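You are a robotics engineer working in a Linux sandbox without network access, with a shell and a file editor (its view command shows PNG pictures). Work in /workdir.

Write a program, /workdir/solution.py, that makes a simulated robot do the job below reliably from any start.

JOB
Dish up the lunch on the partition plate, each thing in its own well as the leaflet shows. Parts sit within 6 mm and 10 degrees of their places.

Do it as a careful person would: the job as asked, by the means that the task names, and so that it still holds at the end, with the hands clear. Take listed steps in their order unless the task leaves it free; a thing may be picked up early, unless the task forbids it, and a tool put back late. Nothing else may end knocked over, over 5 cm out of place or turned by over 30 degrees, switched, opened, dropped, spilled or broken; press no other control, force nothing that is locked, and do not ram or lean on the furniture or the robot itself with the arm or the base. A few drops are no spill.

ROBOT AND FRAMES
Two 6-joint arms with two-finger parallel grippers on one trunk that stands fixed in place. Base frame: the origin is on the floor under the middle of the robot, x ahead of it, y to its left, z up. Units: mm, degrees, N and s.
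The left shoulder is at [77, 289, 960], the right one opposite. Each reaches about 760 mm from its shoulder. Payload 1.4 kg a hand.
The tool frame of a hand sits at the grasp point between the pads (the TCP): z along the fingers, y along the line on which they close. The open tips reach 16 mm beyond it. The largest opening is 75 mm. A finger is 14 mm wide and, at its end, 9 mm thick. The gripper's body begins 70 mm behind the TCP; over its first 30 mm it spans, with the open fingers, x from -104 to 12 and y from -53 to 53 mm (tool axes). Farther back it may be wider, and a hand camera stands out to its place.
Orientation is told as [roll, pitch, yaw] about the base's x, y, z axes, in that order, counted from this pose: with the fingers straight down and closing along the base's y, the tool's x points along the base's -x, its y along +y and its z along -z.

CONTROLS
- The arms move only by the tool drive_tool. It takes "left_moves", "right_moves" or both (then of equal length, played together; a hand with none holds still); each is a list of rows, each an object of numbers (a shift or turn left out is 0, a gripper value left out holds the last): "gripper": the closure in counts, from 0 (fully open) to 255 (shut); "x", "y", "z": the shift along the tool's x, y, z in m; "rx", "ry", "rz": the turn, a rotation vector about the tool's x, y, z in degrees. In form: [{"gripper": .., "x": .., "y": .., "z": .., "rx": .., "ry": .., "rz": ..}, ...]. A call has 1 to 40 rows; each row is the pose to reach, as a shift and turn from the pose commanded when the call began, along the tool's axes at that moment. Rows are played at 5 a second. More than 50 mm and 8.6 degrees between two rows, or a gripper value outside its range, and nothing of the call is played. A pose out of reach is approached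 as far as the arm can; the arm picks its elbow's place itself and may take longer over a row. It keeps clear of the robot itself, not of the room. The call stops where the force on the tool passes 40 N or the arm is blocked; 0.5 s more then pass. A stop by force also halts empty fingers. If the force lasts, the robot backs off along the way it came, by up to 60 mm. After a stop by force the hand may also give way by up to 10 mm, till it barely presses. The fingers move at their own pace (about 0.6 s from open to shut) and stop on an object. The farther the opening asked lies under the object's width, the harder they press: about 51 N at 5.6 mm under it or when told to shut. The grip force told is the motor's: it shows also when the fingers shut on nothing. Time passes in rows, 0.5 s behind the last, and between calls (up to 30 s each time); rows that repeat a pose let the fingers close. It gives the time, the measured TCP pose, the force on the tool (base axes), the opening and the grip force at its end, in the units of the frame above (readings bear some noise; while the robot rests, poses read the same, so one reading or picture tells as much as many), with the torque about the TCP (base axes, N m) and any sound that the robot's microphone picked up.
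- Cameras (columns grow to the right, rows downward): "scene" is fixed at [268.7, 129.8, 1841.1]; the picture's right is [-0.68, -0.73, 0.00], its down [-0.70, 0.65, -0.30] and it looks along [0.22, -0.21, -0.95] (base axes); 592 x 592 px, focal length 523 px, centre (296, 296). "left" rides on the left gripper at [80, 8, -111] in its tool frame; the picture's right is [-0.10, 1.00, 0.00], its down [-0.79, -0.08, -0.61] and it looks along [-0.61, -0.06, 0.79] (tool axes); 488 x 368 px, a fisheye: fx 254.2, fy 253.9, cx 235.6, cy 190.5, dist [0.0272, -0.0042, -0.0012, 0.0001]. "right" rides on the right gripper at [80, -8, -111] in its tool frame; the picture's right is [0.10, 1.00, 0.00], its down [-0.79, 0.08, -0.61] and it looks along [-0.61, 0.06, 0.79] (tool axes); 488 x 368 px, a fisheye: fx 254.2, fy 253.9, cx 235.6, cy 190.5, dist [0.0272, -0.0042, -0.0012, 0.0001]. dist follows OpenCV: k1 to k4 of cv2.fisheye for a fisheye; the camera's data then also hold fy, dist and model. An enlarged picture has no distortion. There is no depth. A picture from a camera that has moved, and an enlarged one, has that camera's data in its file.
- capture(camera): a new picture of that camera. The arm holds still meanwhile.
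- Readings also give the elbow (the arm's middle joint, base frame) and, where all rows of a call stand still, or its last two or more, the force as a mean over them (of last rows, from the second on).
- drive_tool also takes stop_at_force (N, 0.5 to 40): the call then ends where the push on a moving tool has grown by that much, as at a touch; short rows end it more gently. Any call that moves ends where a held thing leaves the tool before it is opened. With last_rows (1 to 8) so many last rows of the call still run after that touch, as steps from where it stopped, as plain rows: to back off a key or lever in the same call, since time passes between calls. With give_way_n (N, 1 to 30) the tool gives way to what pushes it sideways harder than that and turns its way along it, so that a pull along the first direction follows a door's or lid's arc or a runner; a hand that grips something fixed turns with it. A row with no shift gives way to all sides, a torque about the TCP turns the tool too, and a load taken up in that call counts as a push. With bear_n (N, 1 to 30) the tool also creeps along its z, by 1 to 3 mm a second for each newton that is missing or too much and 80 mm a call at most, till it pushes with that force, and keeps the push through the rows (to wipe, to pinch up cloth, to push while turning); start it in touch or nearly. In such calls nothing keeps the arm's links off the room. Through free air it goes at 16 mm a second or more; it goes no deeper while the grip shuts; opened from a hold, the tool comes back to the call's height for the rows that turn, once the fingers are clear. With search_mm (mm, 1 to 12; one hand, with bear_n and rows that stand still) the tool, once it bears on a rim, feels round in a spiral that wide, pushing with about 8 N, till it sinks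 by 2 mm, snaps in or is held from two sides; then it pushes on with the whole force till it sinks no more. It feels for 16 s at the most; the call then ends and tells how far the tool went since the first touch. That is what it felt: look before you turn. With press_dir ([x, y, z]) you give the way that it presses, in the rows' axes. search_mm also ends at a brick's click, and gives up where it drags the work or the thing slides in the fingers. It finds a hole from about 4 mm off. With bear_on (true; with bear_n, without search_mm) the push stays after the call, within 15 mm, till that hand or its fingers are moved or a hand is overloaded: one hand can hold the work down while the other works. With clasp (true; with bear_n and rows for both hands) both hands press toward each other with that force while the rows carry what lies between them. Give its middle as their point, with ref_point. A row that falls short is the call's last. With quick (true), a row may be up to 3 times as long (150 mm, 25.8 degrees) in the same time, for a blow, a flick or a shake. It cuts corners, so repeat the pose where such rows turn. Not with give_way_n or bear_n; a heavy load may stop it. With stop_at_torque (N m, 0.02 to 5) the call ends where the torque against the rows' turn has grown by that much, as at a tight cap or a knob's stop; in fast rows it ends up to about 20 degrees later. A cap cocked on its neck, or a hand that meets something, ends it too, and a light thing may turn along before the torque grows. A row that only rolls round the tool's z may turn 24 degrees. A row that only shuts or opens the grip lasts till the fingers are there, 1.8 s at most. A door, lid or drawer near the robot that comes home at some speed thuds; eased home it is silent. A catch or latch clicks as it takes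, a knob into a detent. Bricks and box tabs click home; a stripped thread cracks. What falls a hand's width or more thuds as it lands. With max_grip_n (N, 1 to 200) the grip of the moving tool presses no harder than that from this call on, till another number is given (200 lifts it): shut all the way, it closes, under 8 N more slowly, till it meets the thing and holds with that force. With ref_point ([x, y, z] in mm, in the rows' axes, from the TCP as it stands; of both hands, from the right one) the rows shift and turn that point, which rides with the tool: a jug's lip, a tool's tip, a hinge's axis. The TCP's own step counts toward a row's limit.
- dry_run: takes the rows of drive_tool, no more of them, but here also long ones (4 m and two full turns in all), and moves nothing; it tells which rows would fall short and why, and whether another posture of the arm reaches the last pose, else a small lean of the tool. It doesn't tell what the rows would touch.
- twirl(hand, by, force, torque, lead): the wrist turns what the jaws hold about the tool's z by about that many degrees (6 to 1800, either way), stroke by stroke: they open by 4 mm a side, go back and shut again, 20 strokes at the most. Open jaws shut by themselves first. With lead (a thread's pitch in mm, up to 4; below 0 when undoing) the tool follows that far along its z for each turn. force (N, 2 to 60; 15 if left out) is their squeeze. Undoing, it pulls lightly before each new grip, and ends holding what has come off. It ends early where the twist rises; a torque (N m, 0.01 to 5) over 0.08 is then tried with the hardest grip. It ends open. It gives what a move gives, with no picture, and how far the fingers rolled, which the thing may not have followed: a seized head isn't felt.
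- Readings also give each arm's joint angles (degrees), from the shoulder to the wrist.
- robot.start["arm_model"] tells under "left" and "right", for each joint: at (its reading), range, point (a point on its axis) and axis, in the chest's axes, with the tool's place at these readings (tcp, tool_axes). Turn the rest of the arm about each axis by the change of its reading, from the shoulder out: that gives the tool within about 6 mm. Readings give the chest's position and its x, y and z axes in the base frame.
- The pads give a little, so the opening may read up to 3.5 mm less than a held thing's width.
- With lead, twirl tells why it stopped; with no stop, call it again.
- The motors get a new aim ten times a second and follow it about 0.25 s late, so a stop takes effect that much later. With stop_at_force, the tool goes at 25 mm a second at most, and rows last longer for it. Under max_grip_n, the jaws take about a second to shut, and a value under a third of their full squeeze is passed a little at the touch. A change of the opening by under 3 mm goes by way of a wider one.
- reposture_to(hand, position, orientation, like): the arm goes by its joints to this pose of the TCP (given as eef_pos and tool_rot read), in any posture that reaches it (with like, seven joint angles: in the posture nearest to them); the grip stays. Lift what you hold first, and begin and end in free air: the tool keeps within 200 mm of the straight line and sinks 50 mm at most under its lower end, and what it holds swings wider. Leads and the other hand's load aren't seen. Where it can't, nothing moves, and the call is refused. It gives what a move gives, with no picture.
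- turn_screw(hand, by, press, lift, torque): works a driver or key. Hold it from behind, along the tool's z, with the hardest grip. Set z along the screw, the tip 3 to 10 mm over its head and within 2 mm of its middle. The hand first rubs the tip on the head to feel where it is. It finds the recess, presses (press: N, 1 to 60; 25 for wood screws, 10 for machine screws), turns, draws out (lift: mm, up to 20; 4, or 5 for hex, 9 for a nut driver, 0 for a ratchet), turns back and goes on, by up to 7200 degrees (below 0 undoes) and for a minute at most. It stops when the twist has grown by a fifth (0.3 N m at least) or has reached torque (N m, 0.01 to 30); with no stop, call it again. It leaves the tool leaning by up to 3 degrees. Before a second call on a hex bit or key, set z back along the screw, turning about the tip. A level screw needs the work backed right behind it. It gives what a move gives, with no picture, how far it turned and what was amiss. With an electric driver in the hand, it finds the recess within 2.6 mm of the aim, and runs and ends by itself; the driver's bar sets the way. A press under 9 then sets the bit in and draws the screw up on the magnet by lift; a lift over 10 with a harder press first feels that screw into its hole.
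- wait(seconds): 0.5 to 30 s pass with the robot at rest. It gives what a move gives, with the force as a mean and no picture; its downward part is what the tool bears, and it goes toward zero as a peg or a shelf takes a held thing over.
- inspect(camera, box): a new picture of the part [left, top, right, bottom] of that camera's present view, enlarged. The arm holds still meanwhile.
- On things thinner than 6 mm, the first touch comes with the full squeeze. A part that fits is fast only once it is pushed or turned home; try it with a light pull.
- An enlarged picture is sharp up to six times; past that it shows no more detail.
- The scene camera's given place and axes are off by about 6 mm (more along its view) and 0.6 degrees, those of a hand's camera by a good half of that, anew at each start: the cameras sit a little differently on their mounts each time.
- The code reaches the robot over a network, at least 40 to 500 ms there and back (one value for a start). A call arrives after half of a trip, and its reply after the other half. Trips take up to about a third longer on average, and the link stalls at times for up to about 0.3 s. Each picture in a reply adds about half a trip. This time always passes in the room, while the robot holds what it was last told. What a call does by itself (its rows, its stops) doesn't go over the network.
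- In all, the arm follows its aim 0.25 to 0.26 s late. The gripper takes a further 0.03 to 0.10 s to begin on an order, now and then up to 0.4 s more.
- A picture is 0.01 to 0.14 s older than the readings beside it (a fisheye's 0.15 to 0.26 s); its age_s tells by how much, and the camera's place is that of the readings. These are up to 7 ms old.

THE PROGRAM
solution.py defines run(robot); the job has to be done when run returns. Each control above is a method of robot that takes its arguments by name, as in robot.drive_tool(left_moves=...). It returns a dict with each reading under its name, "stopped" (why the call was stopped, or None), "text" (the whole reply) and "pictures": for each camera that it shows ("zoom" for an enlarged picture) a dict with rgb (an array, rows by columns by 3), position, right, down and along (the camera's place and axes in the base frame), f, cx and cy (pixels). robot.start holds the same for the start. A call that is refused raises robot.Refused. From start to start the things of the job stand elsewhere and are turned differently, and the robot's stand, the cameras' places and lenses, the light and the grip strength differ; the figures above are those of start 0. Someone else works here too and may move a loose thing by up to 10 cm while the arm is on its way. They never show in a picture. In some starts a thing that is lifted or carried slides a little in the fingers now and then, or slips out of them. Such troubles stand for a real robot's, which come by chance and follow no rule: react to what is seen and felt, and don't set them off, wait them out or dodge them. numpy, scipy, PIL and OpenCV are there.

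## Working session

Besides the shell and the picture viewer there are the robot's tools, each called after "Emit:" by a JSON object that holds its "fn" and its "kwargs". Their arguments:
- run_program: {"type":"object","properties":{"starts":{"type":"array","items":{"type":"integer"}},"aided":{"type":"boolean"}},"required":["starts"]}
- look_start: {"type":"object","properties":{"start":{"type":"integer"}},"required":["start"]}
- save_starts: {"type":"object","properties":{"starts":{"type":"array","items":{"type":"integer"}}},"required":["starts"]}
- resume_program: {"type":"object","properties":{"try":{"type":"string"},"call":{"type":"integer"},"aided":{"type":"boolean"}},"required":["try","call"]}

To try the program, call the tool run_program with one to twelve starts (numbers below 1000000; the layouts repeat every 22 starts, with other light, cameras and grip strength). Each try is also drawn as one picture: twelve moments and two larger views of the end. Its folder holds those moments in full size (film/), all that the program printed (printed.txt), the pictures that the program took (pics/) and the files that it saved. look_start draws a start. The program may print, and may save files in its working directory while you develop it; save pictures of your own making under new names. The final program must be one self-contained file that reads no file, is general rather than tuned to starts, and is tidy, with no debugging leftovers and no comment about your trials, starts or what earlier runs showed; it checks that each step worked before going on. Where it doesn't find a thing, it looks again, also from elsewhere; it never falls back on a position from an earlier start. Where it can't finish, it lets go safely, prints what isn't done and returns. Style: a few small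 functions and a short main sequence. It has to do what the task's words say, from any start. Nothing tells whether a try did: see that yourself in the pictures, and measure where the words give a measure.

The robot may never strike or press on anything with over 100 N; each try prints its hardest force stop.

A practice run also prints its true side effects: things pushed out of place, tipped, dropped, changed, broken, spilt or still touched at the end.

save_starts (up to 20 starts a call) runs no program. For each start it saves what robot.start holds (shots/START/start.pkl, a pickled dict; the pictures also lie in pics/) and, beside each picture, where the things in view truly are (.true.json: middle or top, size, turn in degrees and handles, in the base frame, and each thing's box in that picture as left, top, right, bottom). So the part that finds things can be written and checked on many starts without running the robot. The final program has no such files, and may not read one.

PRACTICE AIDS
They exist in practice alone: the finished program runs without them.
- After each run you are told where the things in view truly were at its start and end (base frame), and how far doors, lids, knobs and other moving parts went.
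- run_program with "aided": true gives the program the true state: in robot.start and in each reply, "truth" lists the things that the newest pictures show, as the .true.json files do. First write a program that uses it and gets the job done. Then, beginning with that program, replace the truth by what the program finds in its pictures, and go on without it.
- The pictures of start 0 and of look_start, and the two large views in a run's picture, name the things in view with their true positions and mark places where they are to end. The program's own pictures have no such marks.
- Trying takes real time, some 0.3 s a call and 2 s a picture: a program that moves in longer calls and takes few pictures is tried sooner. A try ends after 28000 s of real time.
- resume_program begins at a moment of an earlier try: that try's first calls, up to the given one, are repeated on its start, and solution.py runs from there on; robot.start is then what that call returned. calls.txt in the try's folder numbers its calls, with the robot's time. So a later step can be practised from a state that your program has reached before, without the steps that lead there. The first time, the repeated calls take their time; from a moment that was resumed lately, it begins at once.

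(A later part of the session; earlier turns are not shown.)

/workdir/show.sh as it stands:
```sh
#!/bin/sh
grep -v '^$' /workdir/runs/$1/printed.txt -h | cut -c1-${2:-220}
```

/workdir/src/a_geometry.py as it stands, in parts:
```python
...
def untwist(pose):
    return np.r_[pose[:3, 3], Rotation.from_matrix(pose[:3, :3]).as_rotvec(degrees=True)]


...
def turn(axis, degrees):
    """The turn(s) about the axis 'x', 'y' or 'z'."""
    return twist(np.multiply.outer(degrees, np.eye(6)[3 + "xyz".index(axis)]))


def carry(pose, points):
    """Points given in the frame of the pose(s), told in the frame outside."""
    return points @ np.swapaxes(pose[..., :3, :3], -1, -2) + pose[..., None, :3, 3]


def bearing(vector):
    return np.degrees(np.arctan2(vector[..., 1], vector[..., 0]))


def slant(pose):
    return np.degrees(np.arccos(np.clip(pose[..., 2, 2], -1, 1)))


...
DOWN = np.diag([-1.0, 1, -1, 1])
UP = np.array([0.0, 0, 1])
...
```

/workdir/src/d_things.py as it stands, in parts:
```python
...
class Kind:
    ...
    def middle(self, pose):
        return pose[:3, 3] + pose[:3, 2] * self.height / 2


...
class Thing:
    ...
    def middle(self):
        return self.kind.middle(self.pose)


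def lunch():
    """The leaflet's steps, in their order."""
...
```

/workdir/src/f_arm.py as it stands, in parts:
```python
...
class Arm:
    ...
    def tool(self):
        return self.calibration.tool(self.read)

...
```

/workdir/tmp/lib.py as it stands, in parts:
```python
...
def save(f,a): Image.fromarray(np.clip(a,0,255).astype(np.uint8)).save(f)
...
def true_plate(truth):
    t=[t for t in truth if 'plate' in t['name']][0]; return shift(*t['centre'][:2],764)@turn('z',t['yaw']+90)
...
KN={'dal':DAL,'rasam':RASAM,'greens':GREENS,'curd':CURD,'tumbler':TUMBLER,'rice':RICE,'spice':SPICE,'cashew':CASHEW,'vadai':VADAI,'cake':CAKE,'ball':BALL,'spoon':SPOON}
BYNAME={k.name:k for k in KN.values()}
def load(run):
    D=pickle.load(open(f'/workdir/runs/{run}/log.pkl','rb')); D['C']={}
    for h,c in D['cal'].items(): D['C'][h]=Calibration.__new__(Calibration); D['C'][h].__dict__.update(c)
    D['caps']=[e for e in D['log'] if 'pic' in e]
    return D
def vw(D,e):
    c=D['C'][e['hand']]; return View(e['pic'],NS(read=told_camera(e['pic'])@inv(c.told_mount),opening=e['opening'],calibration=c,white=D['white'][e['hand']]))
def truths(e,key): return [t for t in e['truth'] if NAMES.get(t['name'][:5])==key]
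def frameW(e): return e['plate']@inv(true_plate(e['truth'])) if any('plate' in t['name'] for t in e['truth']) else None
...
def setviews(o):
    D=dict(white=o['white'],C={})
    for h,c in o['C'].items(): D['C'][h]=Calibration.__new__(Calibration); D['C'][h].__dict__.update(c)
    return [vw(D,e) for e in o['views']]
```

View /workdir/tmp/o.png

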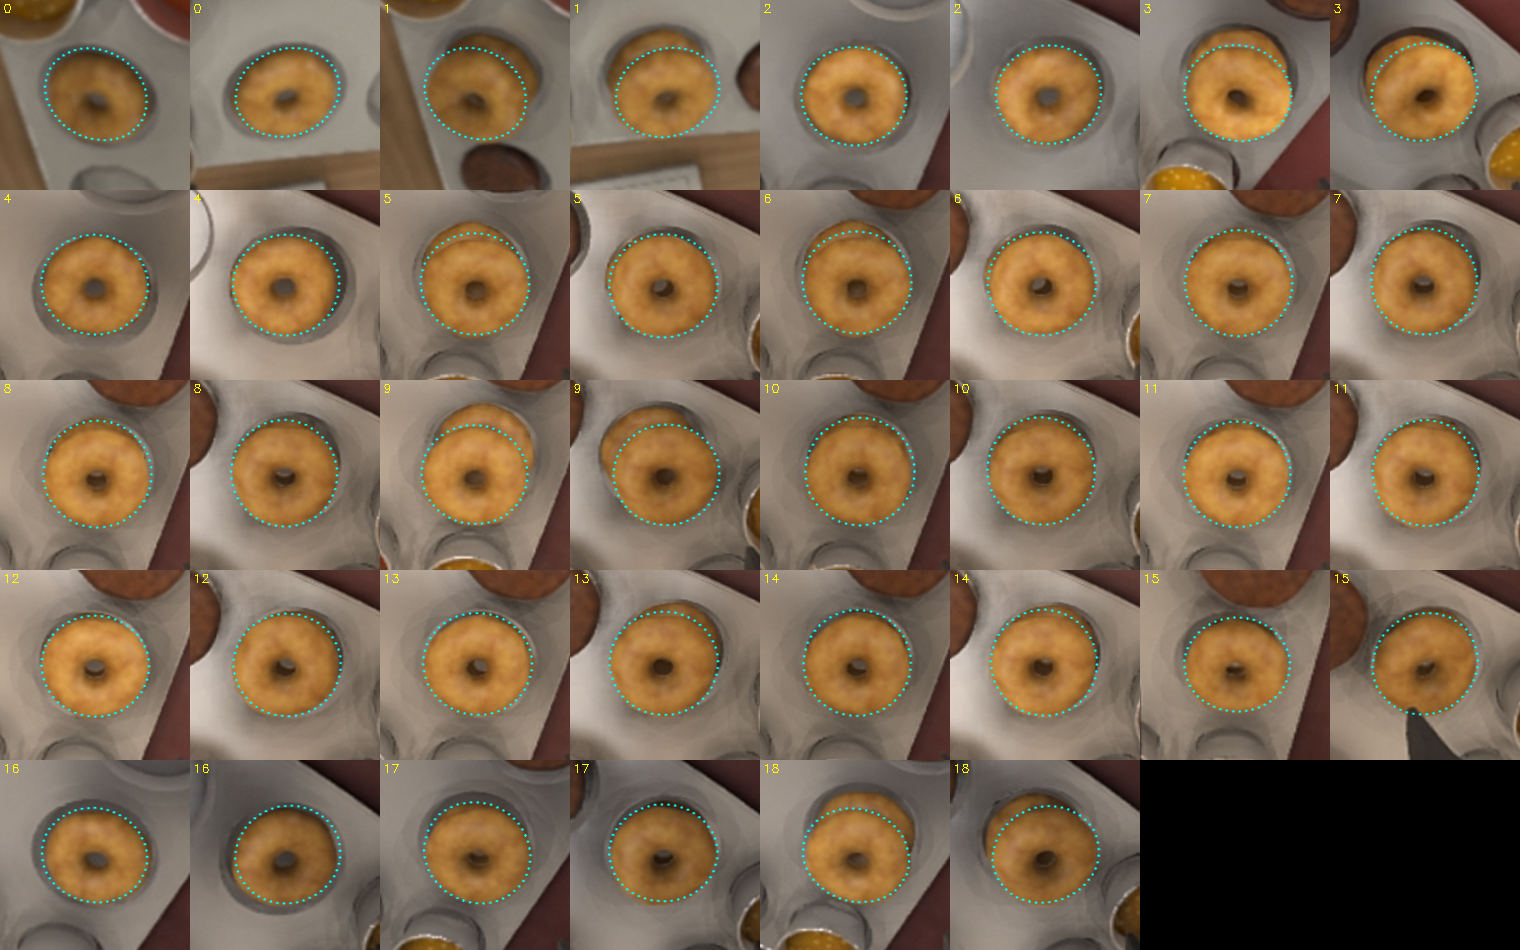

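```bash
cd /workdir; OMP_NUM_THREADS=1 python3 tmp/bench.py cake stack,well | head -20; cp tmp/o.png tmp/o1.png; RAW=1 OMP_NUM_THREADS=1 python3 tmp/bench.py ball well,plate | head -20
cat > tmp/t43.py <<'EOF'
# true offsets after each put, and errors of the last in-hand fit, in tool axes
exec(open('tmp/lib.py').read())
WELL={}
for t in lunch(): WELL.setdefault(t.kind.name,[]).append(t.well)
R={}
for run in sys.argv[1:]:
    D=load(run); L=D['log']; last=None
    for i,e in enumerate(L):
        if 'pic' in e and e['stage'].endswith('/put') and e['holds']: last=e; post=L[i+1]
        if 'pic' in e and last and not e['stage'].endswith('/put') and e['truth']:
            name,hold=post['holds'].get(last['hand'],(None,None)); l,last=last,None
            if not name or not e['stage'].endswith('locate') or frameW(e) is None: continue
            kind=BYNAME[name]; key=[k for k in KN if KN[k] is kind][0]; v=vw(D,l)
            P=true_plate(e['truth']); tool=inv(post['plate'])@v.tool
            C=[carry(inv(P),np.array([t['centre']]))[0] for t in truths(e,key)]
            if not C: continue
            mid=carry(tool@inv(hold),UP[None]*kind.height/2)[0]
            j=np.argmin([norm((c-mid)*[1,1,.3]) for c in C]); c=C[j]
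            d=min([c-kind.middle(w) for w in WELL[name]],key=norm)
            if norm(d)>25: continue
            ch=min([carry(inv(true_plate(l['truth'])),np.array([t['centre']]))[0] for t in truths(l,key)],key=lambda c:norm(c-mid))
            Z=turn('z',bearing(tool[:3,1])-90)[:3,:3]
            R.setdefault(name,[]).append(f"{run[4:]:8s}{e['call']:5d} lean {slant(tool@DOWN):3.0f} final {np.round(d@Z,1)} t{truths(e,key)[j]['tilt']}  held-err {np.round((mid-ch)@Z,1)}")
for n in R:
    print(n); [print('   ',x) for x in R[n][:14]]
EOF
OMP_NUM_THREADS=1 python3 tmp/t43.py 013_start1 013_start2 013_start8 013_start10
```

```text
0 013_start1 363 well 0.88 col 0.95 [-2.37  1.67  1.7 ] t8/0
1 013_start1 377 well 0.85 col 0.94 [-2.89  1.29  2.73] t9/0
2 013_start1 401 well 0.77 col 0.98 [-6.12  1.71  6.06] t0/0
3 013_start1 410 well 0.76 col 0.96 [-6.49  2.03  6.3 ] t0/0
4 013_start1 427 well 0.84 col 0.93 [-1.31  1.14  1.45] t7/0
5 013_start1 455 well 0.86 col 0.99 [ 1.09  2.34 -2.26] t0/0
6 013_start1 482 stack 0.63 col 0.97 [-4.5  -4.87  0.48] t16/0
7 013_start1 505 stack 0.88 col 0.97 [-2.65  1.67  0.98] t0/0
8 013_start1 528 stack 0.87 col 0.93 [-2.35  1.46  2.35] t10/0
9 013_start1 551 stack 0.82 col 0.90 [-0.98  2.34  1.56] t7/0
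10 013_start1 694 stack 0.82 col 0.94 [-1.47  1.96  1.91] t9/0
11 013_start2 894 well 0.83 col 0.66 [ 0.4   0.57 -0.04] t0/0
12 013_start2 1001 stack 0.91 col 0.99 [-0.19 -1.   -1.25] t0/0
13 013_start2 1058 stack 0.87 col 0.92 [ 0.78 -0.62 -2.63] t0/0
14 013_start2 1666 stack 0.90 col 0.99 [-0.66 -0.77 -0.59] t0/0
15 013_start8 391 well 0.85 col 0.93 [-1.57 -1.93  2.26] t0/0
16 013_start8 453 stack 0.89 col 0.92 [-0.46  0.33  0.92] t0/0
17 013_start8 819 stack 0.82 col 0.90 [-1.01  0.01  4.47] t0/0
18 013_start8 842 stack 0.82 col 0.94 [0.82 0.66 4.53] t12/0
19 013_start10 443 well 0.90 col 0.93 [-1.05 -1.05  0.92] t0/0
0 013_start1 620 well 0.58 col 0.94 [-4.91  1.52  4.17] t27/0
1 013_start1 644 plate 0.61 col 0.94 [0.56 0.31 0.17] t19/30
2 013_start1 671 well 0.61 col 0.92 [-0.49 -0.29 -0.18] t21/0
3 013_start1 694 well 0.59 col 0.92 [-2.52  1.78  2.45] t0/0
4 013_start1 721 well 0.58 col 0.97 [-0.89  0.41  0.87] t16/0
5 013_start1 746 well 0.70 col 0.95 [-0.94 -2.75 -1.36] t0/0
6 013_start2 1058 well 0.69 col 0.94 [ 1.2  -0.26 -2.35] t0/0
7 013_start2 1086 well 0.58 col 0.77 [ 0.62  1.09 -2.12] t0/0
8 013_start2 1671 well 0.69 col 0.76 [ 0.69 -0.52 -1.97] t18/0
9 013_start2 1701 plate 0.59 col 0.80 [ 1.8   1.11 -2.15] t0/22
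10 013_start2 1734 well 0.65 col 0.78 [ 0.44 -1.67 -4.35] t22/70
11 013_start2 1744 well 0.49 col 0.82 [ 0.5  -0.82  0.84] t20/70
12 013_start2 1748 well 0.42 col 0.66 [ 1.58  1.22 -4.22] t0/70
13 013_start2 1875 well 0.44 col 0.73 [-0.95  0.53  0.3 ] t0/73
14 013_start2 1879 well 0.46 col 0.75 [-1.36  0.43  2.45] t0/73
15 013_start2 1883 well 0.48 col 0.86 [-0.99 -1.09  3.54] t18/73
16 013_start8 541 plate 0.76 col 0.96 [ 0.35  1.65 -0.92] t23/28
17 013_start8 569 well 0.69 col 0.85 [ 1.13 -1.54 -3.24] t0/0
18 013_start8 597 well 0.77 col 0.98 [ 0.86 -0.2  -0.2 ] t0/0
19 013_start10 614 well 0.70 col 0.82 [ 1.43 -0.52 -1.96] t0/0
dal cup
    start1     94 lean  39 final [ 1.9 -2.2 -0.2] t0  held-err [-2.   0.9  1. ]
    start2    121 lean   1 final [ 0.5  1.1 -0.2] t0  held-err [-0.6  0.1  1.7]
    start8    104 lean   0 final [-0.2 -1.6 -0.2] t0  held-err [-0.3  0.1  1. ]
    start10   106 lean  25 final [ 0.  -2.  -0.2] t0  held-err [-0.2  1.1  1.7]
rasam cup
    start1    125 lean  24 final [ 1.4 -0.1 -0.2] t0  held-err [ 0.7  0.5 -0.5]
    start2    150 lean  25 final [ 1.2  0.3 -0.2] t0  held-err [-0.9  0.5  0.6]
    start8    151 lean   0 final [ 0.2 -0.2 -0.2] t0  held-err [-1.1  0.2  2.4]
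    start10   138 lean  34 final [ 0.2 -1.6 -0.2] t0  held-err [0.2 0.1 0. ]
greens cup
    start1    157 lean  13 final [-0.4  1.3 -0.2] t0  held-err [ 0.4 -0.4  1. ]
    start2    179 lean  29 final [ 1.2  0.1 -0.2] t0  held-err [-0.5  0.8 -0.2]
    start8    181 lean  19 final [-0.7 -2.4 -0.2] t0  held-err [ 0.9  0.5 -0.8]
    start10   170 lean  39 final [ 0.2 -1.6 -0.2] t0  held-err [-0.7  0.5  0. ]
curd cup
    start1    186 lean   2 final [ 1.7  0.2 -0.2] t0  held-err [-1.5  0.1  0.6]
    start2    240 lean  39 final [-0.5  1.1 -0.2] t0  held-err [ 1.7 -1.1 -0.8]
    start8    212 lean  29 final [-0.1 -1.6 -0.2] t0  held-err [ 0.1 -0.   0.4]
    start10   203 lean  44 final [ 0.6 -0.9 -0.2] t0  held-err [-1.  -0.1  0.6]
tumbler
    start1    218 lean  21 final [ 1.3 -0.6 -0.8] t0  held-err [-1.3  1.3  0.9]
    start8    243 lean  52 final [-0.2 -0.2 -0.7] t0  held-err [ 5.   1.6 -1.2]
rice bowl
    start1    250 lean  21 final [ 0.  -1.2  0. ] t0  held-err [-0.3  0.8  0.8]
    start8    275 lean  18 final [-1.1  0.1  0. ] t0  held-err [-0.8 -1.   1.1]
    start10   305 lean  43 final [ 0.1 -1.8  0. ] t0  held-err [-0.2  0.8 -0. ]
spice powder cup
    start1    279 lean   2 final [ 1.  -1.4  0.2] t0  held-err [-0.8  1.3 -0.3]
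    start2    805 lean   2 final [-1.2 -0.7  0.2] t0  held-err [ 0.5  0.5 -0.8]
    start8    304 lean   2 final [-0.5  1.   0.2] t0  held-err [-0.6 -1.   1.5]
    start10   333 lean  52 final [-0.2 -1.2  0.2] t0  held-err [-0.8  0.6  1.8]
cashew cup
    start1    307 lean  10 final [ 1.7 -1.8  0.2] t0  held-err [-2.4  1.5  5.3]
    start2    832 lean  14 final [-0.4 -0.3  0.2] t0  held-err [0.5 0.3 2.4]
    start8    332 lean   9 final [ 1.5 -1.   0.2] t0  held-err [-1.4  0.7  2. ]
    start10   359 lean  25 final [ 1.4 -0.5  0.2] t0  held-err [-1.8  0.6  1.8]
vadai
    start1    332 lean  32 final [-1.1 -0.6 -0.7] t0  held-err [ 1.7 -1.5 -0.6]
    start1    453 lean  32 final [-1.5  0.  -1.1] t0  held-err [ 2.5 -0.2 -0.3]
    start2    863 lean  42 final [-3.1 -0.6 -0.7] t0  held-err [ 3.4 -0.   0.9]
    start2    970 lean  33 final [ 0.4  0.9 -1.1] t0  held-err [ 0.5 -0.2 -0.2]
    start8    360 lean  37 final [-4.3  1.3 -0.7] t0  held-err [ 4.5  0.3 -2.1]
    start8    421 lean  37 final [-1.2  3.6 -1.1] t0  held-err [-0.1 -2.2 -2.8]
    start8    632 lean   2 final [-4.5 -0.2 -1.1] t0  held-err [ 2.9  0.  -2.2]
    start8    653 lean   0 final [-4.3  0.8 -1.1] t0  held-err [-0.3 -0.5 -1.8]
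    start8    674 lean  15 final [ 2.7 -3.1 -1.1] t0  held-err [-8.8  1.8  7.7]
    start8    696 lean  11 final [-2.4  0.  -1.1] t0  held-err [2.7 0.8 0.8]
    start8    720 lean   7 final [-4.5 -0.5 -1.1] t0  held-err [ 3.5 -1.4 -1.5]
    start8    746 lean   8 final [-6.6 -1.4 -1.1] t0  held-err [ 3.  -0.6 -3. ]
    start8    769 lean  20 final [-5.4 -2.  -1.1] t0  held-err [4.4 0.2 0.5]
    start8    793 lean  10 final [-4.4  0.  -1.1] t0  held-err [ 2.6  0.7 -0.5]
jaggery cake
    start1    361 lean  26 final [-1.5 -0.6  0. ] t0  held-err [ 0.5 -0.4 -0.7]
    start1    399 lean  31 final [ 3.1 -0.1  0. ] t0  held-err [-3.7  0.5  2.7]
    start1    480 lean  40 final [-4.2  1.   0. ] t0  held-err [ 4.1  1.  -0.6]
    start1    503 lean  34 final [-2.4  0.2  0. ] t0  held-err [ 1.6  0.1 -0.4]
    start1    526 lean  27 final [-2.4  0.2  0. ] t0  held-err [ 1.4 -0.  -1.1]
    start1    549 lean  31 final [ 7.1 -0.4  0. ] t0  held-err [-4.8  0.3  2.6]
    start2    892 lean  33 final [1.4 1.5 0. ] t0  held-err [-0.8 -1.   2. ]
    start2    999 lean  51 final [-0.6  1.1  0. ] t0  held-err [ 2.3 -0.4 -0.5]
    start8    389 lean  26 final [-0.9 -0.6  0. ] t0  held-err [ 1.4 -0.5  0. ]
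    start8    451 lean  27 final [-2.3 -1.   0. ] t0  held-err [0.8 0.  1.5]
    start8    840 lean  26 final [-3.5 -0.9  0. ] t0  held-err [ 2.6 -1.4 -0.3]
    start8    862 lean  10 final [ 0.2 -4.   0. ] t0  held-err [-0.8 -0.2  4.3]
    start10   440 lean  53 final [-1.3  0.8  0. ] t0  held-err [ 2.1 -0.5 -0. ]
    start10   529 lean  51 final [-2.7  0.4  0. ] t0  held-err [ 1.4  0.3 -0.8]
spoon
    start1    580 lean  45 final [-0.7 -0.8 -0.5] t0  held-err [-1.8  6.8  4.7]
    start2   1028 lean  45 final [-1.9 -1.  -0.5] t0  held-err [0.6 0.5 2.1]
    start8    481 lean  15 final [-1.  -1.  -0.5] t0  held-err [1.4 1.6 1.2]
    start10   582 lean  43 final [-2.9 -2.1 -0.5] t0  held-err [2.  2.7 4.9]
sesame ball
    start1    618 lean  49 final [0.4 0.5 0. ] t0  held-err [ 1.5 -0.  -1.6]
    start1    642 lean  12 final [-2.4 -0.3  4. ] t30  held-err [3.3 0.7 0.6]
    start1    669 lean  44 final [2.3 0.6 0. ] t0  held-err [-3.2 -0.  -0.3]
    start1    692 lean  40 final [0.4 1.5 0. ] t0  held-err [-1.1 -0.1  0.1]
    start1    719 lean  20 final [-0.1 -0.9  0. ] t0  held-err [ 0.4  1.8 -1.2]
    start1    744 lean   4 final [-0.9 -1.1  0. ] t0  held-err [ 0.8  1.4 -4.1]
    start2   1056 lean  48 final [0.3 2.3 0. ] t0  held-err [-0.1 -0.9  2.7]
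    start2   1084 lean  30 final [-0.4 -0.   0. ] t0  held-err [-0.3 -0.2  0.7]
    start2   1699 lean  23 final [-0.5 -0.4  3. ] t22  held-err [-0.2  1.8 -0.1]
    start2   1731 lean  21 final [ 2.2 -0.7  0. ] t70  held-err [ 1.9 -3.  -2.2]
    start2   1873 lean  19 final [0.6 0.  1. ] t73  held-err [ 5.5  0.2 -3.6]
    start2   1953 lean  21 final [2.  1.3 0. ] t95  held-err [-0.8  0.   1.7]
    start8    539 lean  11 final [0.9 0.4 4. ] t28  held-err [0.7 1.1 4.8]
    start8    566 lean  28 final [-2.3  1.9  0. ] t0  held-err [ 1.4 -0.7 -2.2]
```

View /workdir/tmp/o1.png

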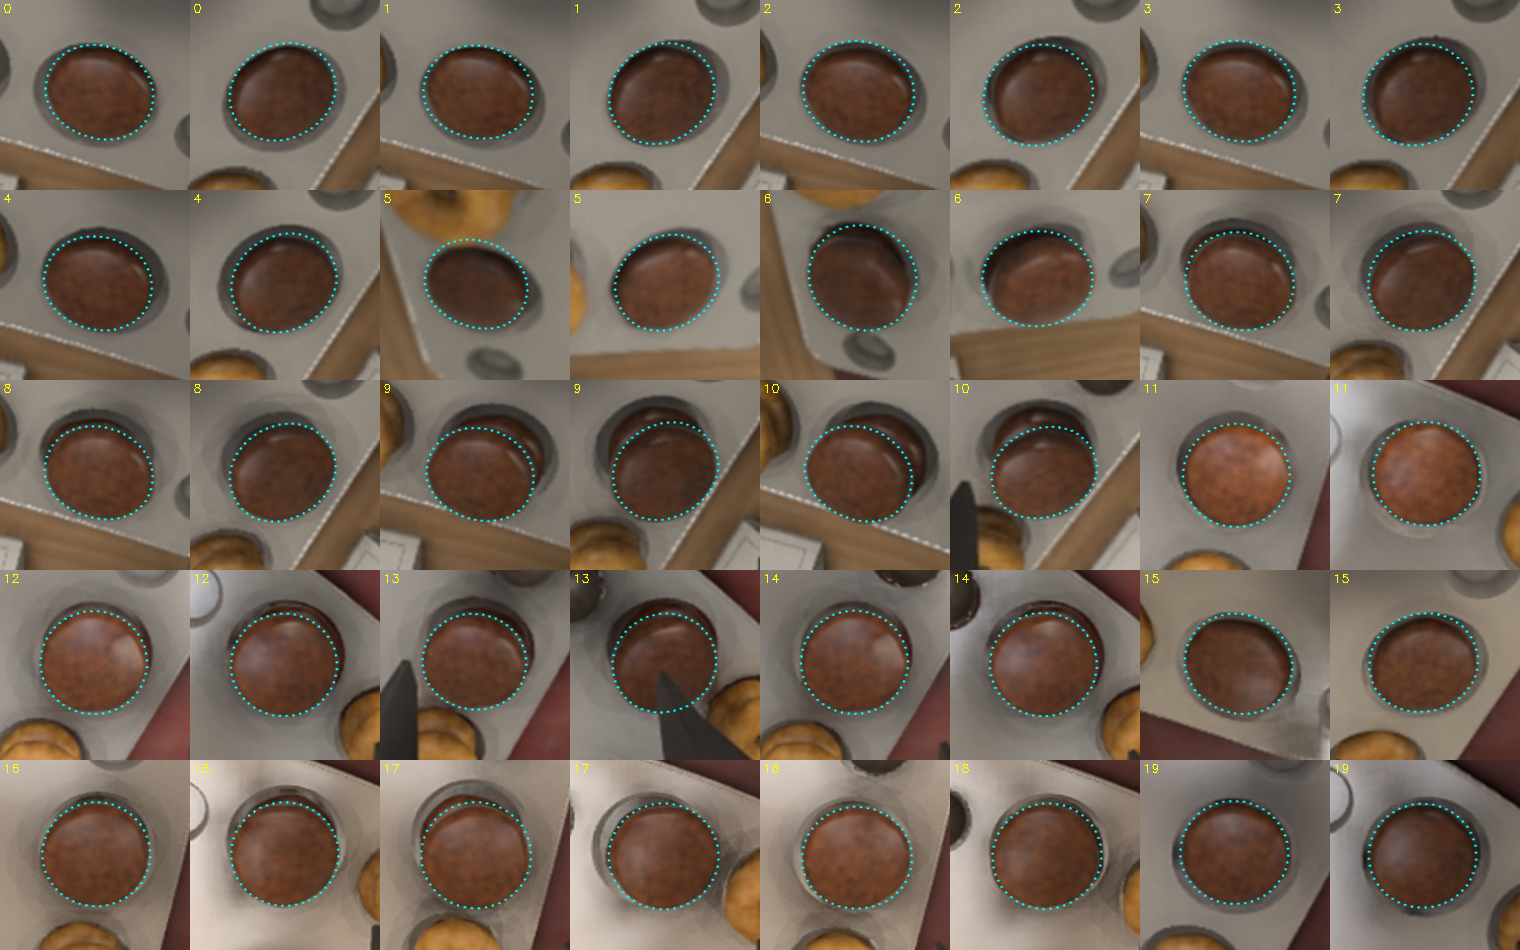

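View /workdir/tmp/o.png

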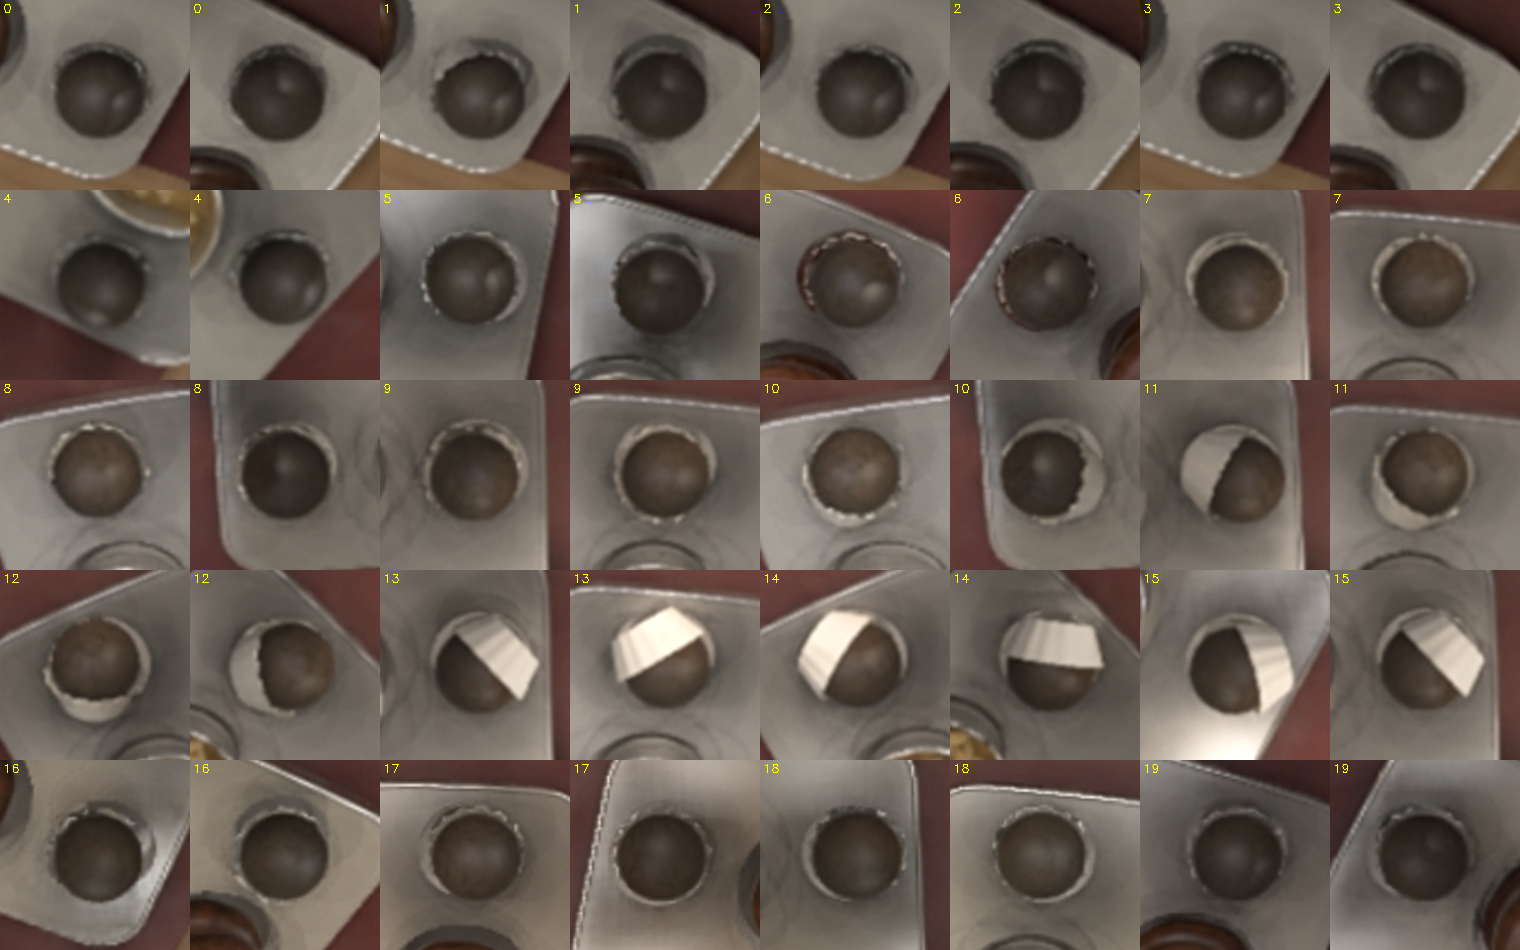

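```bash
cd /workdir; cat > tmp/mkhold.py <<'EOF'
# per pick-and-put: the views (aim, lifted, over the place) and holds: tmp/holds.pkl
exec(open('tmp/lib.py').read())
out=[]
for run in sys.argv[1:]:
    D=load(run); L=D['log']; cur=None
    for i,e in enumerate(L):
        if 'pic' not in e or (i+1<len(L) and 'pic' in L[i+1]) or i+1>=len(L): continue
        rec=dict(pic=e['pic'],hand=e['hand'],opening=e['opening'],truth=e['truth'],plate=L[i+1]['plate'],call=e['call'],stage=e['stage'],before=e['holds'].get(e['hand']),after=L[i+1]['holds'].get(e['hand']),things=e['things'],things_after=L[i+1]['things'])
        if e['stage'].endswith('/aim'): cur=[rec]
        elif cur and e['stage'].endswith(('/pick','/put')): cur.append(rec)
        elif cur:
            if len(cur)>=4 and cur[-1]['after']: out.append(dict(run=run,views=cur,C=D['cal'],white=D['white'],name=cur[1]['before'][0]))
            cur=None
pickle.dump(out,open('tmp/holds.pkl','wb')); print(len(out))
EOF
OMP_NUM_THREADS=1 python3 tmp/mkhold.py 013_start1 013_start2 013_start8 013_start10
cat > tmp/t44.py <<'EOF'
exec(open('tmp/lib.py').read())
H=pickle.load(open('tmp/holds.pkl','rb')); R={}
for o in H:
    kind=BYNAME[o['name']]; key=[k for k in KN if KN[k] is kind][0]
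    if key not in sys.argv[1].split(','): continue
    V=setviews(o); E=o['views']; l=E[-1]; tool=inv(l['plate'])@V[-1].tool
    if not any('plate' in t['name'] for t in l['truth']): continue
    mid=lambda hold: carry(tool@inv(hold),UP[None]*kind.height/2)[0]
    C=[(carry(inv(true_plate(l['truth'])),np.array([t['centre']]))[0],t['tilt']) for t in truths(l,key)]
    c,tl=min(C,key=lambda c:norm(c[0]-mid(l['after'][1])))
    Z=turn('z',bearing(tool[:3,1])-90)[:3,:3]
    hs=[E[1]['before'][1]]+[e['after'][1] for e in E[1:]]
    R.setdefault(key,[]).append(f"{o['run'][4:]:8s}{l['call']:5d} lean {slant(tool@DOWN):3.0f} tilt {tl:2d} | "+' | '.join('%4.1f %4.1f %4.1f t%2.0f'%(*((mid(h)-c)@Z),slant(tool@inv(h))) for h in hs))
for n in R:
    print(n); [print('  ',x) for x in R[n]]
EOF
OMP_NUM_THREADS=1 python3 tmp/t44.py vadai,cake,ball,cashew,tumbler,spoon
```

```text
91
tumbler
   start1    212 lean  21 tilt  0 |  0.2  2.3 -0.3 t 0 | -1.5  2.3  0.8 t 0 | -1.4  1.5  0.9 t 0 | -1.3  1.3  0.9 t 0
   start2    264 lean  33 tilt 89 |  4.7  1.1 -1.4 t87 |  9.0  0.7 -1.7 t86 |  7.2  1.1 -1.3 t86 |  7.2  1.1 -1.3 t86
   start8    235 lean  52 tilt  1 | -1.0  0.9 -0.5 t 2 |  3.1  1.3 -0.6 t 3 |  2.4  1.3  0.4 t 0 |  5.0  1.6 -1.2 t 3
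cashew
   start1    301 lean  10 tilt  0 | -2.2 -1.2 -0.2 t 0 | -2.1 -0.1  0.9 t 0 | -1.6 -0.3  0.4 t 0 | -2.4  1.5  5.3 t 7
   start2    826 lean  14 tilt  2 |  1.6 -0.4  1.3 t 2 | -1.1 -2.0  4.5 t 5 |  0.1 -0.7  3.3 t 0 |  0.5  0.3  2.4 t 4
   start8    326 lean   9 tilt  2 |  0.5  0.3  1.8 t 1 | -0.4 -1.4  1.0 t 2 | -1.0 -0.5  2.3 t 0 | -1.4  0.7  2.0 t 3
   start10   353 lean  25 tilt  1 |  0.3  0.0 -0.9 t 1 | -0.1 -0.7  1.3 t 1 | -0.2 -0.5  1.2 t 0 | -1.8  0.6  1.8 t 2
vadai
   start1    326 lean  32 tilt  2 |  0.1 -1.7 -0.5 t 2 |  0.3 -1.5  0.0 t 1 |  1.5 -1.7 -0.5 t 0 |  1.7 -1.5 -0.6 t 1
   start1    447 lean  32 tilt  2 |  1.5 -0.2  0.1 t 2 |  2.1 -2.0 -0.5 t 3 |  2.4 -0.4 -0.1 t 1 |  2.5 -0.2 -0.3 t 1
   start2    855 lean  42 tilt  2 |  1.8 -0.9  0.8 t 2 |  3.4 -0.4  0.8 t 1 |  4.3 -0.4  0.3 t 1 |  3.4 -0.0  0.9 t 1
   start2    913 lean  25 tilt  1 |  1.1 -1.3 -0.3 t 0 |  0.8 -1.5 -0.1 t 0 |  0.7 -1.5 -0.4 t 0 |  0.8 -1.6 -0.5 t 1
   start2    964 lean  33 tilt  2 |  0.9  0.5 -1.8 t 2 |  0.7 -0.2 -0.1 t 1 | -0.7 -0.1  0.2 t 0 |  0.5 -0.2 -0.2 t 1
   start8    352 lean  37 tilt  1 |  2.4 -0.1 -2.1 t 2 |  3.8  0.1 -1.7 t 2 |  4.5 -0.5 -2.4 t 0 |  4.5  0.3 -2.1 t 1
   start8    415 lean  37 tilt  2 |  1.4 -3.1 -4.2 t 2 |  1.3 -2.5 -3.2 t 2 |  0.9 -2.3 -3.2 t 0 | -0.1 -2.2 -2.8 t 1
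   start8    626 lean   2 tilt  2 |  1.1  0.3  1.1 t 2 |  2.9  0.3 -2.1 t 1 |  2.4  0.1 -1.8 t 0 |  2.9  0.0 -2.2 t 1
   start8    647 lean   0 tilt 21 | -6.7 -0.6  4.2 t 0 | -6.7 -0.6  4.2 t 0 | -6.7 -0.6  4.2 t 0 | -0.3 -0.5 -1.8 t 9
   start8    668 lean  15 tilt 20 | -4.1  0.6  3.6 t 6 | -8.8  1.8  7.7 t 0 | -8.8  1.8  7.7 t 0 | -8.8  1.8  7.7 t 0
   start8    690 lean  11 tilt  4 |  2.1  1.1  0.2 t 5 |  2.2  1.3  1.1 t 2 |  2.0  1.0  1.1 t 1 |  2.7  0.8  0.8 t 1
   start8    714 lean   7 tilt  2 | -6.0 -0.4  5.6 t16 | -5.5  2.3  4.2 t14 |  3.9 -1.9 -2.3 t 3 |  4.0 -2.2 -2.4 t 0 |  3.5 -1.4 -1.5 t 1
   start8    740 lean   8 tilt  3 | -4.6  0.8  0.9 t16 | -9.5  2.5  3.5 t18 | -4.1  3.4  2.4 t12 |  2.8 -0.2 -3.4 t 1 |  2.6 -0.1 -3.0 t 0 |  3.0 -0.6 -3.0 t 3
   start8    763 lean  20 tilt  1 |  1.8  0.2 -0.5 t 0 |  3.3  0.4  0.3 t 0 |  3.9  0.2 -0.2 t 0 |  4.4  0.2  0.5 t 3
   start8    787 lean  10 tilt  1 |  2.0 -0.3 -0.7 t 2 |  2.4  0.7 -0.5 t 2 |  2.7  0.2 -0.9 t 0 |  2.6  0.7 -0.5 t 2
   start8    811 lean  15 tilt  3 | -2.6 -2.2 -1.1 t16 |  7.1 -2.4 -4.4 t 2 |  6.4 -2.0 -3.6 t 0 |  5.9 -2.8 -2.7 t 2
   start10   380 lean   3 tilt  2 |  0.6 -0.5 -0.3 t 3 | -0.2 -0.9  1.0 t 3 |  0.1 -0.9  1.1 t 1 | -0.4 -1.0  1.6 t 1
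   start10   404 lean  10 tilt  1 |  2.0  1.0 -3.6 t 1 |  2.1  0.1 -2.4 t 3 |  1.1  1.0 -0.5 t 0 |  1.2  0.5 -1.2 t 2
   start10   468 lean  17 tilt  3 |  7.2  0.7 -3.9 t 3 |  5.3  0.1 -4.8 t 1 |  4.8  0.0 -4.2 t 0 |  4.6 -0.2 -3.6 t 1
   start10   493 lean  10 tilt  3 |  1.5  0.7 -1.1 t 6 |  0.2 -0.2  0.1 t 1 |  0.1 -0.1  0.1 t 0 |  0.6  0.2  0.3 t 3
cake
   start1    355 lean  26 tilt  1 |  0.1 -0.8 -0.4 t 0 |  0.4 -0.5 -0.6 t 1 |  0.5 -0.9 -0.7 t 0 |  0.5 -0.4 -0.7 t 1
   start1    393 lean  31 tilt  5 | -1.9 -0.8  2.5 t 5 | -3.2  0.2  2.3 t 1 | -4.9 -0.1  3.1 t 0 | -3.7  0.5  2.7 t 1
   start1    474 lean  40 tilt  0 |  1.8  0.8 -0.9 t 1 |  2.5  0.9 -0.2 t 0 |  3.6  0.9 -0.3 t 0 |  4.1  1.0 -0.6 t 0
   start1    497 lean  34 tilt  1 | -2.6 -0.2 -0.4 t 2 | -0.6  0.6  0.7 t 2 |  0.1  0.4  0.0 t 0 |  1.6  0.1 -0.4 t 1
   start1    520 lean  27 tilt  3 | -0.7 -0.2 -1.4 t 3 | -0.0 -0.3 -0.3 t 2 | -0.3 -0.5  0.2 t 0 |  1.4 -0.0 -1.1 t 2
   start1    543 lean  31 tilt  4 | -3.7  0.7  0.9 t 6 | -4.3  0.5  1.8 t 3 | -5.0  0.6  2.5 t 0 | -4.8  0.3  2.6 t 2
   start2    884 lean  33 tilt  3 | -1.6 -0.7  1.7 t 3 | -1.6 -0.7  2.4 t 1 | -0.8 -1.3  1.8 t 1 | -0.8 -1.0  2.0 t 2
   start2    991 lean  51 tilt  2 |  1.3 -0.5  0.0 t 3 |  2.0 -0.5  0.5 t 2 |  2.8 -1.6 -0.3 t 1 |  2.3 -0.4 -0.5 t 1
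   start8    383 lean  26 tilt  2 |  1.4 -1.3  5.6 t 1 |  1.0 -0.5  5.4 t 0 |  0.4 -1.1  0.9 t 1 |  1.4 -0.5  0.0 t 1
   start8    443 lean  27 tilt  2 |  0.2 -1.8  0.6 t 2 |  1.0 -0.6  0.7 t 1 |  0.4 -0.5  1.4 t 0 |  0.8  0.0  1.5 t 1
   start8    834 lean  26 tilt  4 | -1.8 -0.1  4.9 t 5 | -2.0 -0.4  3.4 t 6 | -1.0  1.0  2.9 t 0 |  2.6 -1.4 -0.3 t 3
   start8    856 lean  10 tilt 11 | -0.2  0.3  3.1 t 4 | -0.8 -0.1  4.2 t 1 | -1.3  0.1  4.8 t 0 | -0.8 -0.2  4.3 t 1
   start10   432 lean  53 tilt  1 |  1.5  0.7  5.2 t 2 |  1.6  0.3  4.4 t 2 |  2.3 -0.2  0.0 t 0 |  2.1 -0.5 -0.0 t 1
   start10   521 lean  51 tilt  1 |  0.2  1.2 -0.5 t 1 |  0.4  1.6 -0.8 t 0 |  1.0  1.3 -0.8 t 0 |  1.4  0.3 -0.8 t 0
   start10   547 lean  12 tilt  2 | -2.7  0.3  1.8 t 2 | -1.3  1.1  0.9 t 0 | -0.6  0.8  0.1 t 0 | -1.0  1.2  0.4 t 1
spoon
   start1    572 lean  45 tilt  1 | -2.9  2.2  1.2 t 0 | -2.1  1.1  2.0 t 0 | -1.2  3.1  2.0 t 0 | -1.8  6.8  4.7 t 3
   start2   1022 lean  45 tilt  1 | -3.4 -0.5  1.3 t 0 | -2.5 -1.3  1.4 t 1 |  0.7 -0.6  0.9 t 0 |  0.6  0.5  2.1 t 1
   start8    475 lean  15 tilt  1 |  2.7  1.4  1.6 t 0 |  1.3  1.7  1.8 t 0 |  1.4  1.6  1.5 t 0 |  1.4  1.6  1.2 t 0
   start10   576 lean  43 tilt  5 | -4.7 -0.4  1.1 t 2 | -2.2 -0.0  1.5 t 2 | -1.4  2.7  3.8 t 0 |  2.0  2.7  4.9 t 2
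ball
   start1    612 lean  49 tilt  1 | -1.9  0.6 -4.3 t 2 | -2.4 -0.2  0.7 t 1 | -0.8 -0.5  0.7 t 0 |  1.5 -0.0 -1.6 t 7
   start1    636 lean  12 tilt 28 |  1.6  0.6  0.6 t 1 |  3.6  0.1  0.2 t 2 |  3.3 -0.1  0.6 t 0 |  3.3  0.7  0.6 t 5
   start1    662 lean  44 tilt  2 |  0.5 -0.3 -2.6 t31 |  1.2 -0.0 -2.0 t19 | -0.7  0.6 -1.0 t 3 | -2.0  0.2 -0.6 t 0 | -3.2 -0.0 -0.3 t 1
   start1    686 lean  40 tilt  1 |  3.5 -0.3  0.3 t20 |  1.7 -0.2 -0.5 t 2 | -0.9 -0.2  0.1 t 0 | -1.1 -0.1  0.1 t 0
   start1    713 lean  20 tilt  1 |  0.4  1.6 -1.3 t 0 | -0.3  1.5 -0.6 t 1 | -0.2  1.8 -0.9 t 0 |  0.4  1.8 -1.2 t 1
   start1    738 lean   4 tilt  8 | -0.7  2.0  0.9 t 8 |  0.5  1.1 -3.5 t 1 |  0.6  1.4 -3.9 t 0 |  0.8  1.4 -4.1 t 1
   start2   1048 lean  48 tilt  2 | -1.2 -1.2  2.6 t 2 | -0.4 -1.1  2.8 t 1 | -0.1 -0.9  2.7 t 1 | -0.1 -0.9  2.7 t 1
   start2   1078 lean  30 tilt  1 |  0.5 -0.7  0.1 t 1 | -0.3 -0.2  0.7 t 1 | -0.2 -0.3  0.7 t 0 | -0.3 -0.2  0.7 t 0
   start2   1693 lean  23 tilt 25 |  2.6  3.4 -7.0 t43 |  1.2  0.7 -6.2 t32 |  0.5  0.4 -3.2 t20 | -0.2  0.1 -0.5 t18 | -0.4  1.4  3.0 t 3 | -0.4  0.6  2.3 t 1 | -0.2  1.8 -0.1 t 3
   start2   1724 lean  21 tilt 31 | -1.0  0.0 -3.9 t31 |  2.6 -2.1 -6.0 t23 |  1.4 -2.8  2.0 t 3 |  1.2 -3.0  2.1 t 0 |  1.9 -3.0 -2.2 t 7
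   start2   1867 lean  19 tilt 60 |  7.9  0.6 -5.0 t 3 |  7.9  0.6 -5.0 t 3 |  6.1  0.2 -4.1 t 0 |  5.5  0.2 -3.6 t 3
   start2   1947 lean  21 tilt 85 | -2.6 -0.9  1.1 t 5 | -0.8  0.0  1.7 t 0 | -0.8  0.0  1.7 t 0 | -0.8  0.0  1.7 t 0
   start8    532 lean  11 tilt 44 |  1.2 -0.3  5.1 t35 | -1.0 -0.9  7.5 t14 | -0.6  0.3  7.5 t 3 |  0.2  0.9  6.2 t 0 |  0.7  1.1  4.8 t 5
   start8    560 lean  28 tilt  3 | -0.3 -0.3  0.2 t13 |  1.6 -0.9 -2.1 t 2 |  1.6 -0.8 -2.1 t 0 |  1.4 -0.7 -2.2 t 1
   start8    589 lean  23 tilt 22 |  2.0 -0.5  1.1 t23 | -0.2  0.0  4.8 t 8 | -0.0  0.3  1.8 t 0 |  0.2  0.5  1.1 t 0
   start10   603 lean  50 tilt  5 |  0.7 -1.7 -0.1 t 5 |  3.3 -3.0 -4.0 t 7 | -5.8 -2.0 -1.1 t 0 | -5.2 -3.0 -0.9 t 1
   start10   639 lean  27 tilt 27 | -0.4 -0.2  1.7 t27 | -0.3  0.3  1.5 t27 |  0.2  1.2  8.1 t14 |  0.0  1.4  6.7 t 9 |  0.6  0.7  0.5 t 1 |  0.7  0.2  0.3 t 0 |  0.9  0.3 -0.1 t 1
```

```bash
cd /workdir; ls shots | tr '\n' ' '; python3 - <<'EOF'
import json,glob
for s in range(20):
    T={}
    for f in glob.glob(f'shots/{s}/pics/*.true.json'):
        d=json.load(open(f)); d=d if isinstance(d,list) else d.get('things',d)
        for t in d: T[(t['name'],tuple(t.get('centre',t.get('middle',[0]))))]=t
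    print(s,[(n[:6],[int(x) for x in c],t['tilt']) for (n,c),t in T.items() if t.get('tilt',0)>3])
EOF
```

```text
0 1 10 11 12 13 14 15 16 17 18 19 2 3 4 5 6 7 8 9 0 [('small ', [784, 233, 766], 85)]
1 [('rice b', [591, 380, 769], 11)]
2 [('small ', [684, 177, 766], 85), ('rice b', [655, 371, 768], 9), ('vadai', [273, -277, 756], 19)]
3 [('rasam ', [279, 356, 766], 25), ('small ', [705, 242, 766], 85), ('cashew', [565, -369, 759], 17), ('vadai', [274, -194, 756], 18)]
4 [('rasam ', [323, 306, 766], 23), ('curd c', [325, 446, 766], 25), ('vadai', [324, -190, 756], 21), ('jagger', [408, -375, 754], 16)]
5 [('rasam ', [222, 356, 765], 21), ('small ', [643, 303, 765], 85), ('jagger', [222, -266, 754], 17)]
6 [('rasam ', [219, 260, 765], 19), ('small ', [653, 77, 766], 85), ('rice b', [622, 295, 766], 7), ('vadai', [445, -427, 755], 16)]
7 [('vadai', [502, -374, 755], 18)]
8 [('cashew', [479, -427, 759], 16)]
9 [('vadai', [407, -474, 756], 18)]
10 [('small ', [730, 119, 765], 85), ('spice ', [630, -374, 759], 18), ('vadai', [321, -171, 755], 19)]
11 [('vadai', [228, -205, 757], 24), ('jagger', [340, -363, 757], 26), ('vadai', [445, -373, 756], 18)]
12 [('cashew', [514, -416, 761], 26), ('vadai', [225, -233, 756], 21)]
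13 []
14 [('cashew', [590, -467, 760], 23), ('jagger', [405, -472, 755], 19)]
15 [('rasam ', [220, 331, 765], 20), ('spice ', [516, -372, 760], 20)]
16 [('rasam ', [273, 243, 766], 23), ('rice b', [667, 230, 767], 8)]
17 [('rasam ', [321, 238, 765], 21)]
18 [('small ', [684, 212, 766], 85), ('vadai', [539, -318, 757], 23)]
19 [('curd c', [221, 380, 765], 21), ('small ', [659, 220, 765], 86), ('jagger', [496, -416, 756], 23)]
```

```bash
cd /workdir; cat tmp/t23.py | head -40; ./show.sh 013_start10 200 | grep -i tumbler | head -4; python3 - <<'EOF'
exec(open('tmp/lib.py').read())
D=load('013_start10'); print([ (untwist(b['pose']),b['half'],b['height']) for b in D['furniture']])
ims=[]
for e in D['caps']:
    if e['stage'].endswith('locate') and 205<e['call']<215 and len(ims)<2 : ims.append(e['pic']['rgb']); print(e['call'])
sc=D['start']['pictures']['scene']['rgb']
save('tmp/o.png',np.hstack([cv2.resize(sc,(736,736)),np.vstack(ims)]))
EOF
```

```text
# planner feasibility on true layouts
exec(open('tmp/lib.py').read())
from types import SimpleNamespace as NS
KN={'dal':DAL,'rasam':RASAM,'greens':GREENS,'curd':CURD,'tumbler':TUMBLER,'rice':RICE,'spice':SPICE,'cashew':CASHEW,'vadai':VADAI,'cake':CAKE,'ball':BALL,'spoon':SPOON}
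def angles(T): return Rotation.from_matrix((T @ DOWN)[:3, :3]).as_euler('xyz', degrees=True).round().astype(int)
def world(s):
    st=pickle.load(open(f'shots/{s}/start.pkl','rb')); T=Table(NS(start=st)); TR={}
    for c in ['scene','left','right']:
        for t in json.load(open(f'shots/{s}/pics/000_{c}.true.json'))['things']: TR[(t['name'],tuple(t['centre']))]=t
    TR=list(TR.values()); T.plate=true_plate(TR); px,py=T.plate[:2,3]
    if s in(1,9): px,py=390,(70 if s==1 else -30)
    mat=np.array([px+20,py]); T.furniture=[slab(740),Box(shift(px+60,py+450+140),(190,120),20,798),Box(shift(px+235,py-220,740)@turn('y',15)@shift(60,0,-30),(40,200),20,360)]
    for t in TR:
        if 'plate' in t['name']: continue
        k=KN[NAMES[t['name'][:5]]]; x=[x for x in T.things if x.kind is k and x.pose is None][0]; c=np.array(t['centre'])
        if t['tilt']>60: R=turn('z',t['yaw']+(90 if abs(wrap(t['yaw']+90))<90 else -90) if s else -43+43)@turn('y',86)
        elif t['tilt']:
            d=(c[:2]-mat)/[175,430]; R=turn('z',(0 if d[0]>0 else 180) if abs(d[0])>abs(d[1]) else (90 if d[1]>0 else -90))@turn('y',t['tilt'])
        else: R=turn('z',t['yaw']+90)
        x.pose=shift(*c)@R@shift(z=-k.height/2)
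    return T
if __name__=='__main__':
  for s in map(int,sys.argv[1:]):
    T=world(s); out=[]; t0=time.time()
    for x in T.things:
        o=x.kind.name[:5]
        for leg in range(4):
            try: arm,tool,place=plan(T,x)
            except Mishap as m: o+=' FAIL'; break
            hold=inv(x.pose)@tool; B=T.boxes(but=x); c0=effort(arm,tool[None],x.kind.opening,B)[0]
            (t2,),(c,)=grip_costs(T,arm,x,T.plate@place,(squared(hold) if x.kind is SPOON else hold)[None])
            if c0+c>7 or place is not x.well or leg: o+=f" {arm.hand[0]}{angles(tool)}{c0:.0f}>{angles(t2)}{c:.0f}"
            x.pose=T.plate@place
            if place is x.well: break
        x.pose=T.plate@x.well
        if len(o)>5: out.append(o)
    print(s,'%.0fs'%(time.time()-t0),'\n    '.join(out))
[75 202s] located tumbler 0.65 [731.9 130.6 764.3] t84 err [-2.2  0.5 -0.7] t85
    tumbler 0.65 [731.9 130.6 764.3] t84 err [-2.2  0.5 -0.7] t85
[213 528s] located tumbler 0.64 [732.4 131.6 764.9] t84 err [-1.1  1.9  0.5] t85
tumbler: no grip has room and is in reach
[(array([0., 0., 0., 0., 0., 0.]), (2000, 2000), 740.0), (array([ 787.5 , -132.38,  695.49,    0.62,   14.99,   -4.75]), (40, 200), 360), (array([520.5, 656. ,   0. ,   0. ,   0. ,   0. ]), (200, 110), 794), (array([520.5, 656. ,   0. ,   0. ,   0. ,   0. ]), (160, 70), 850)]
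206
209
```

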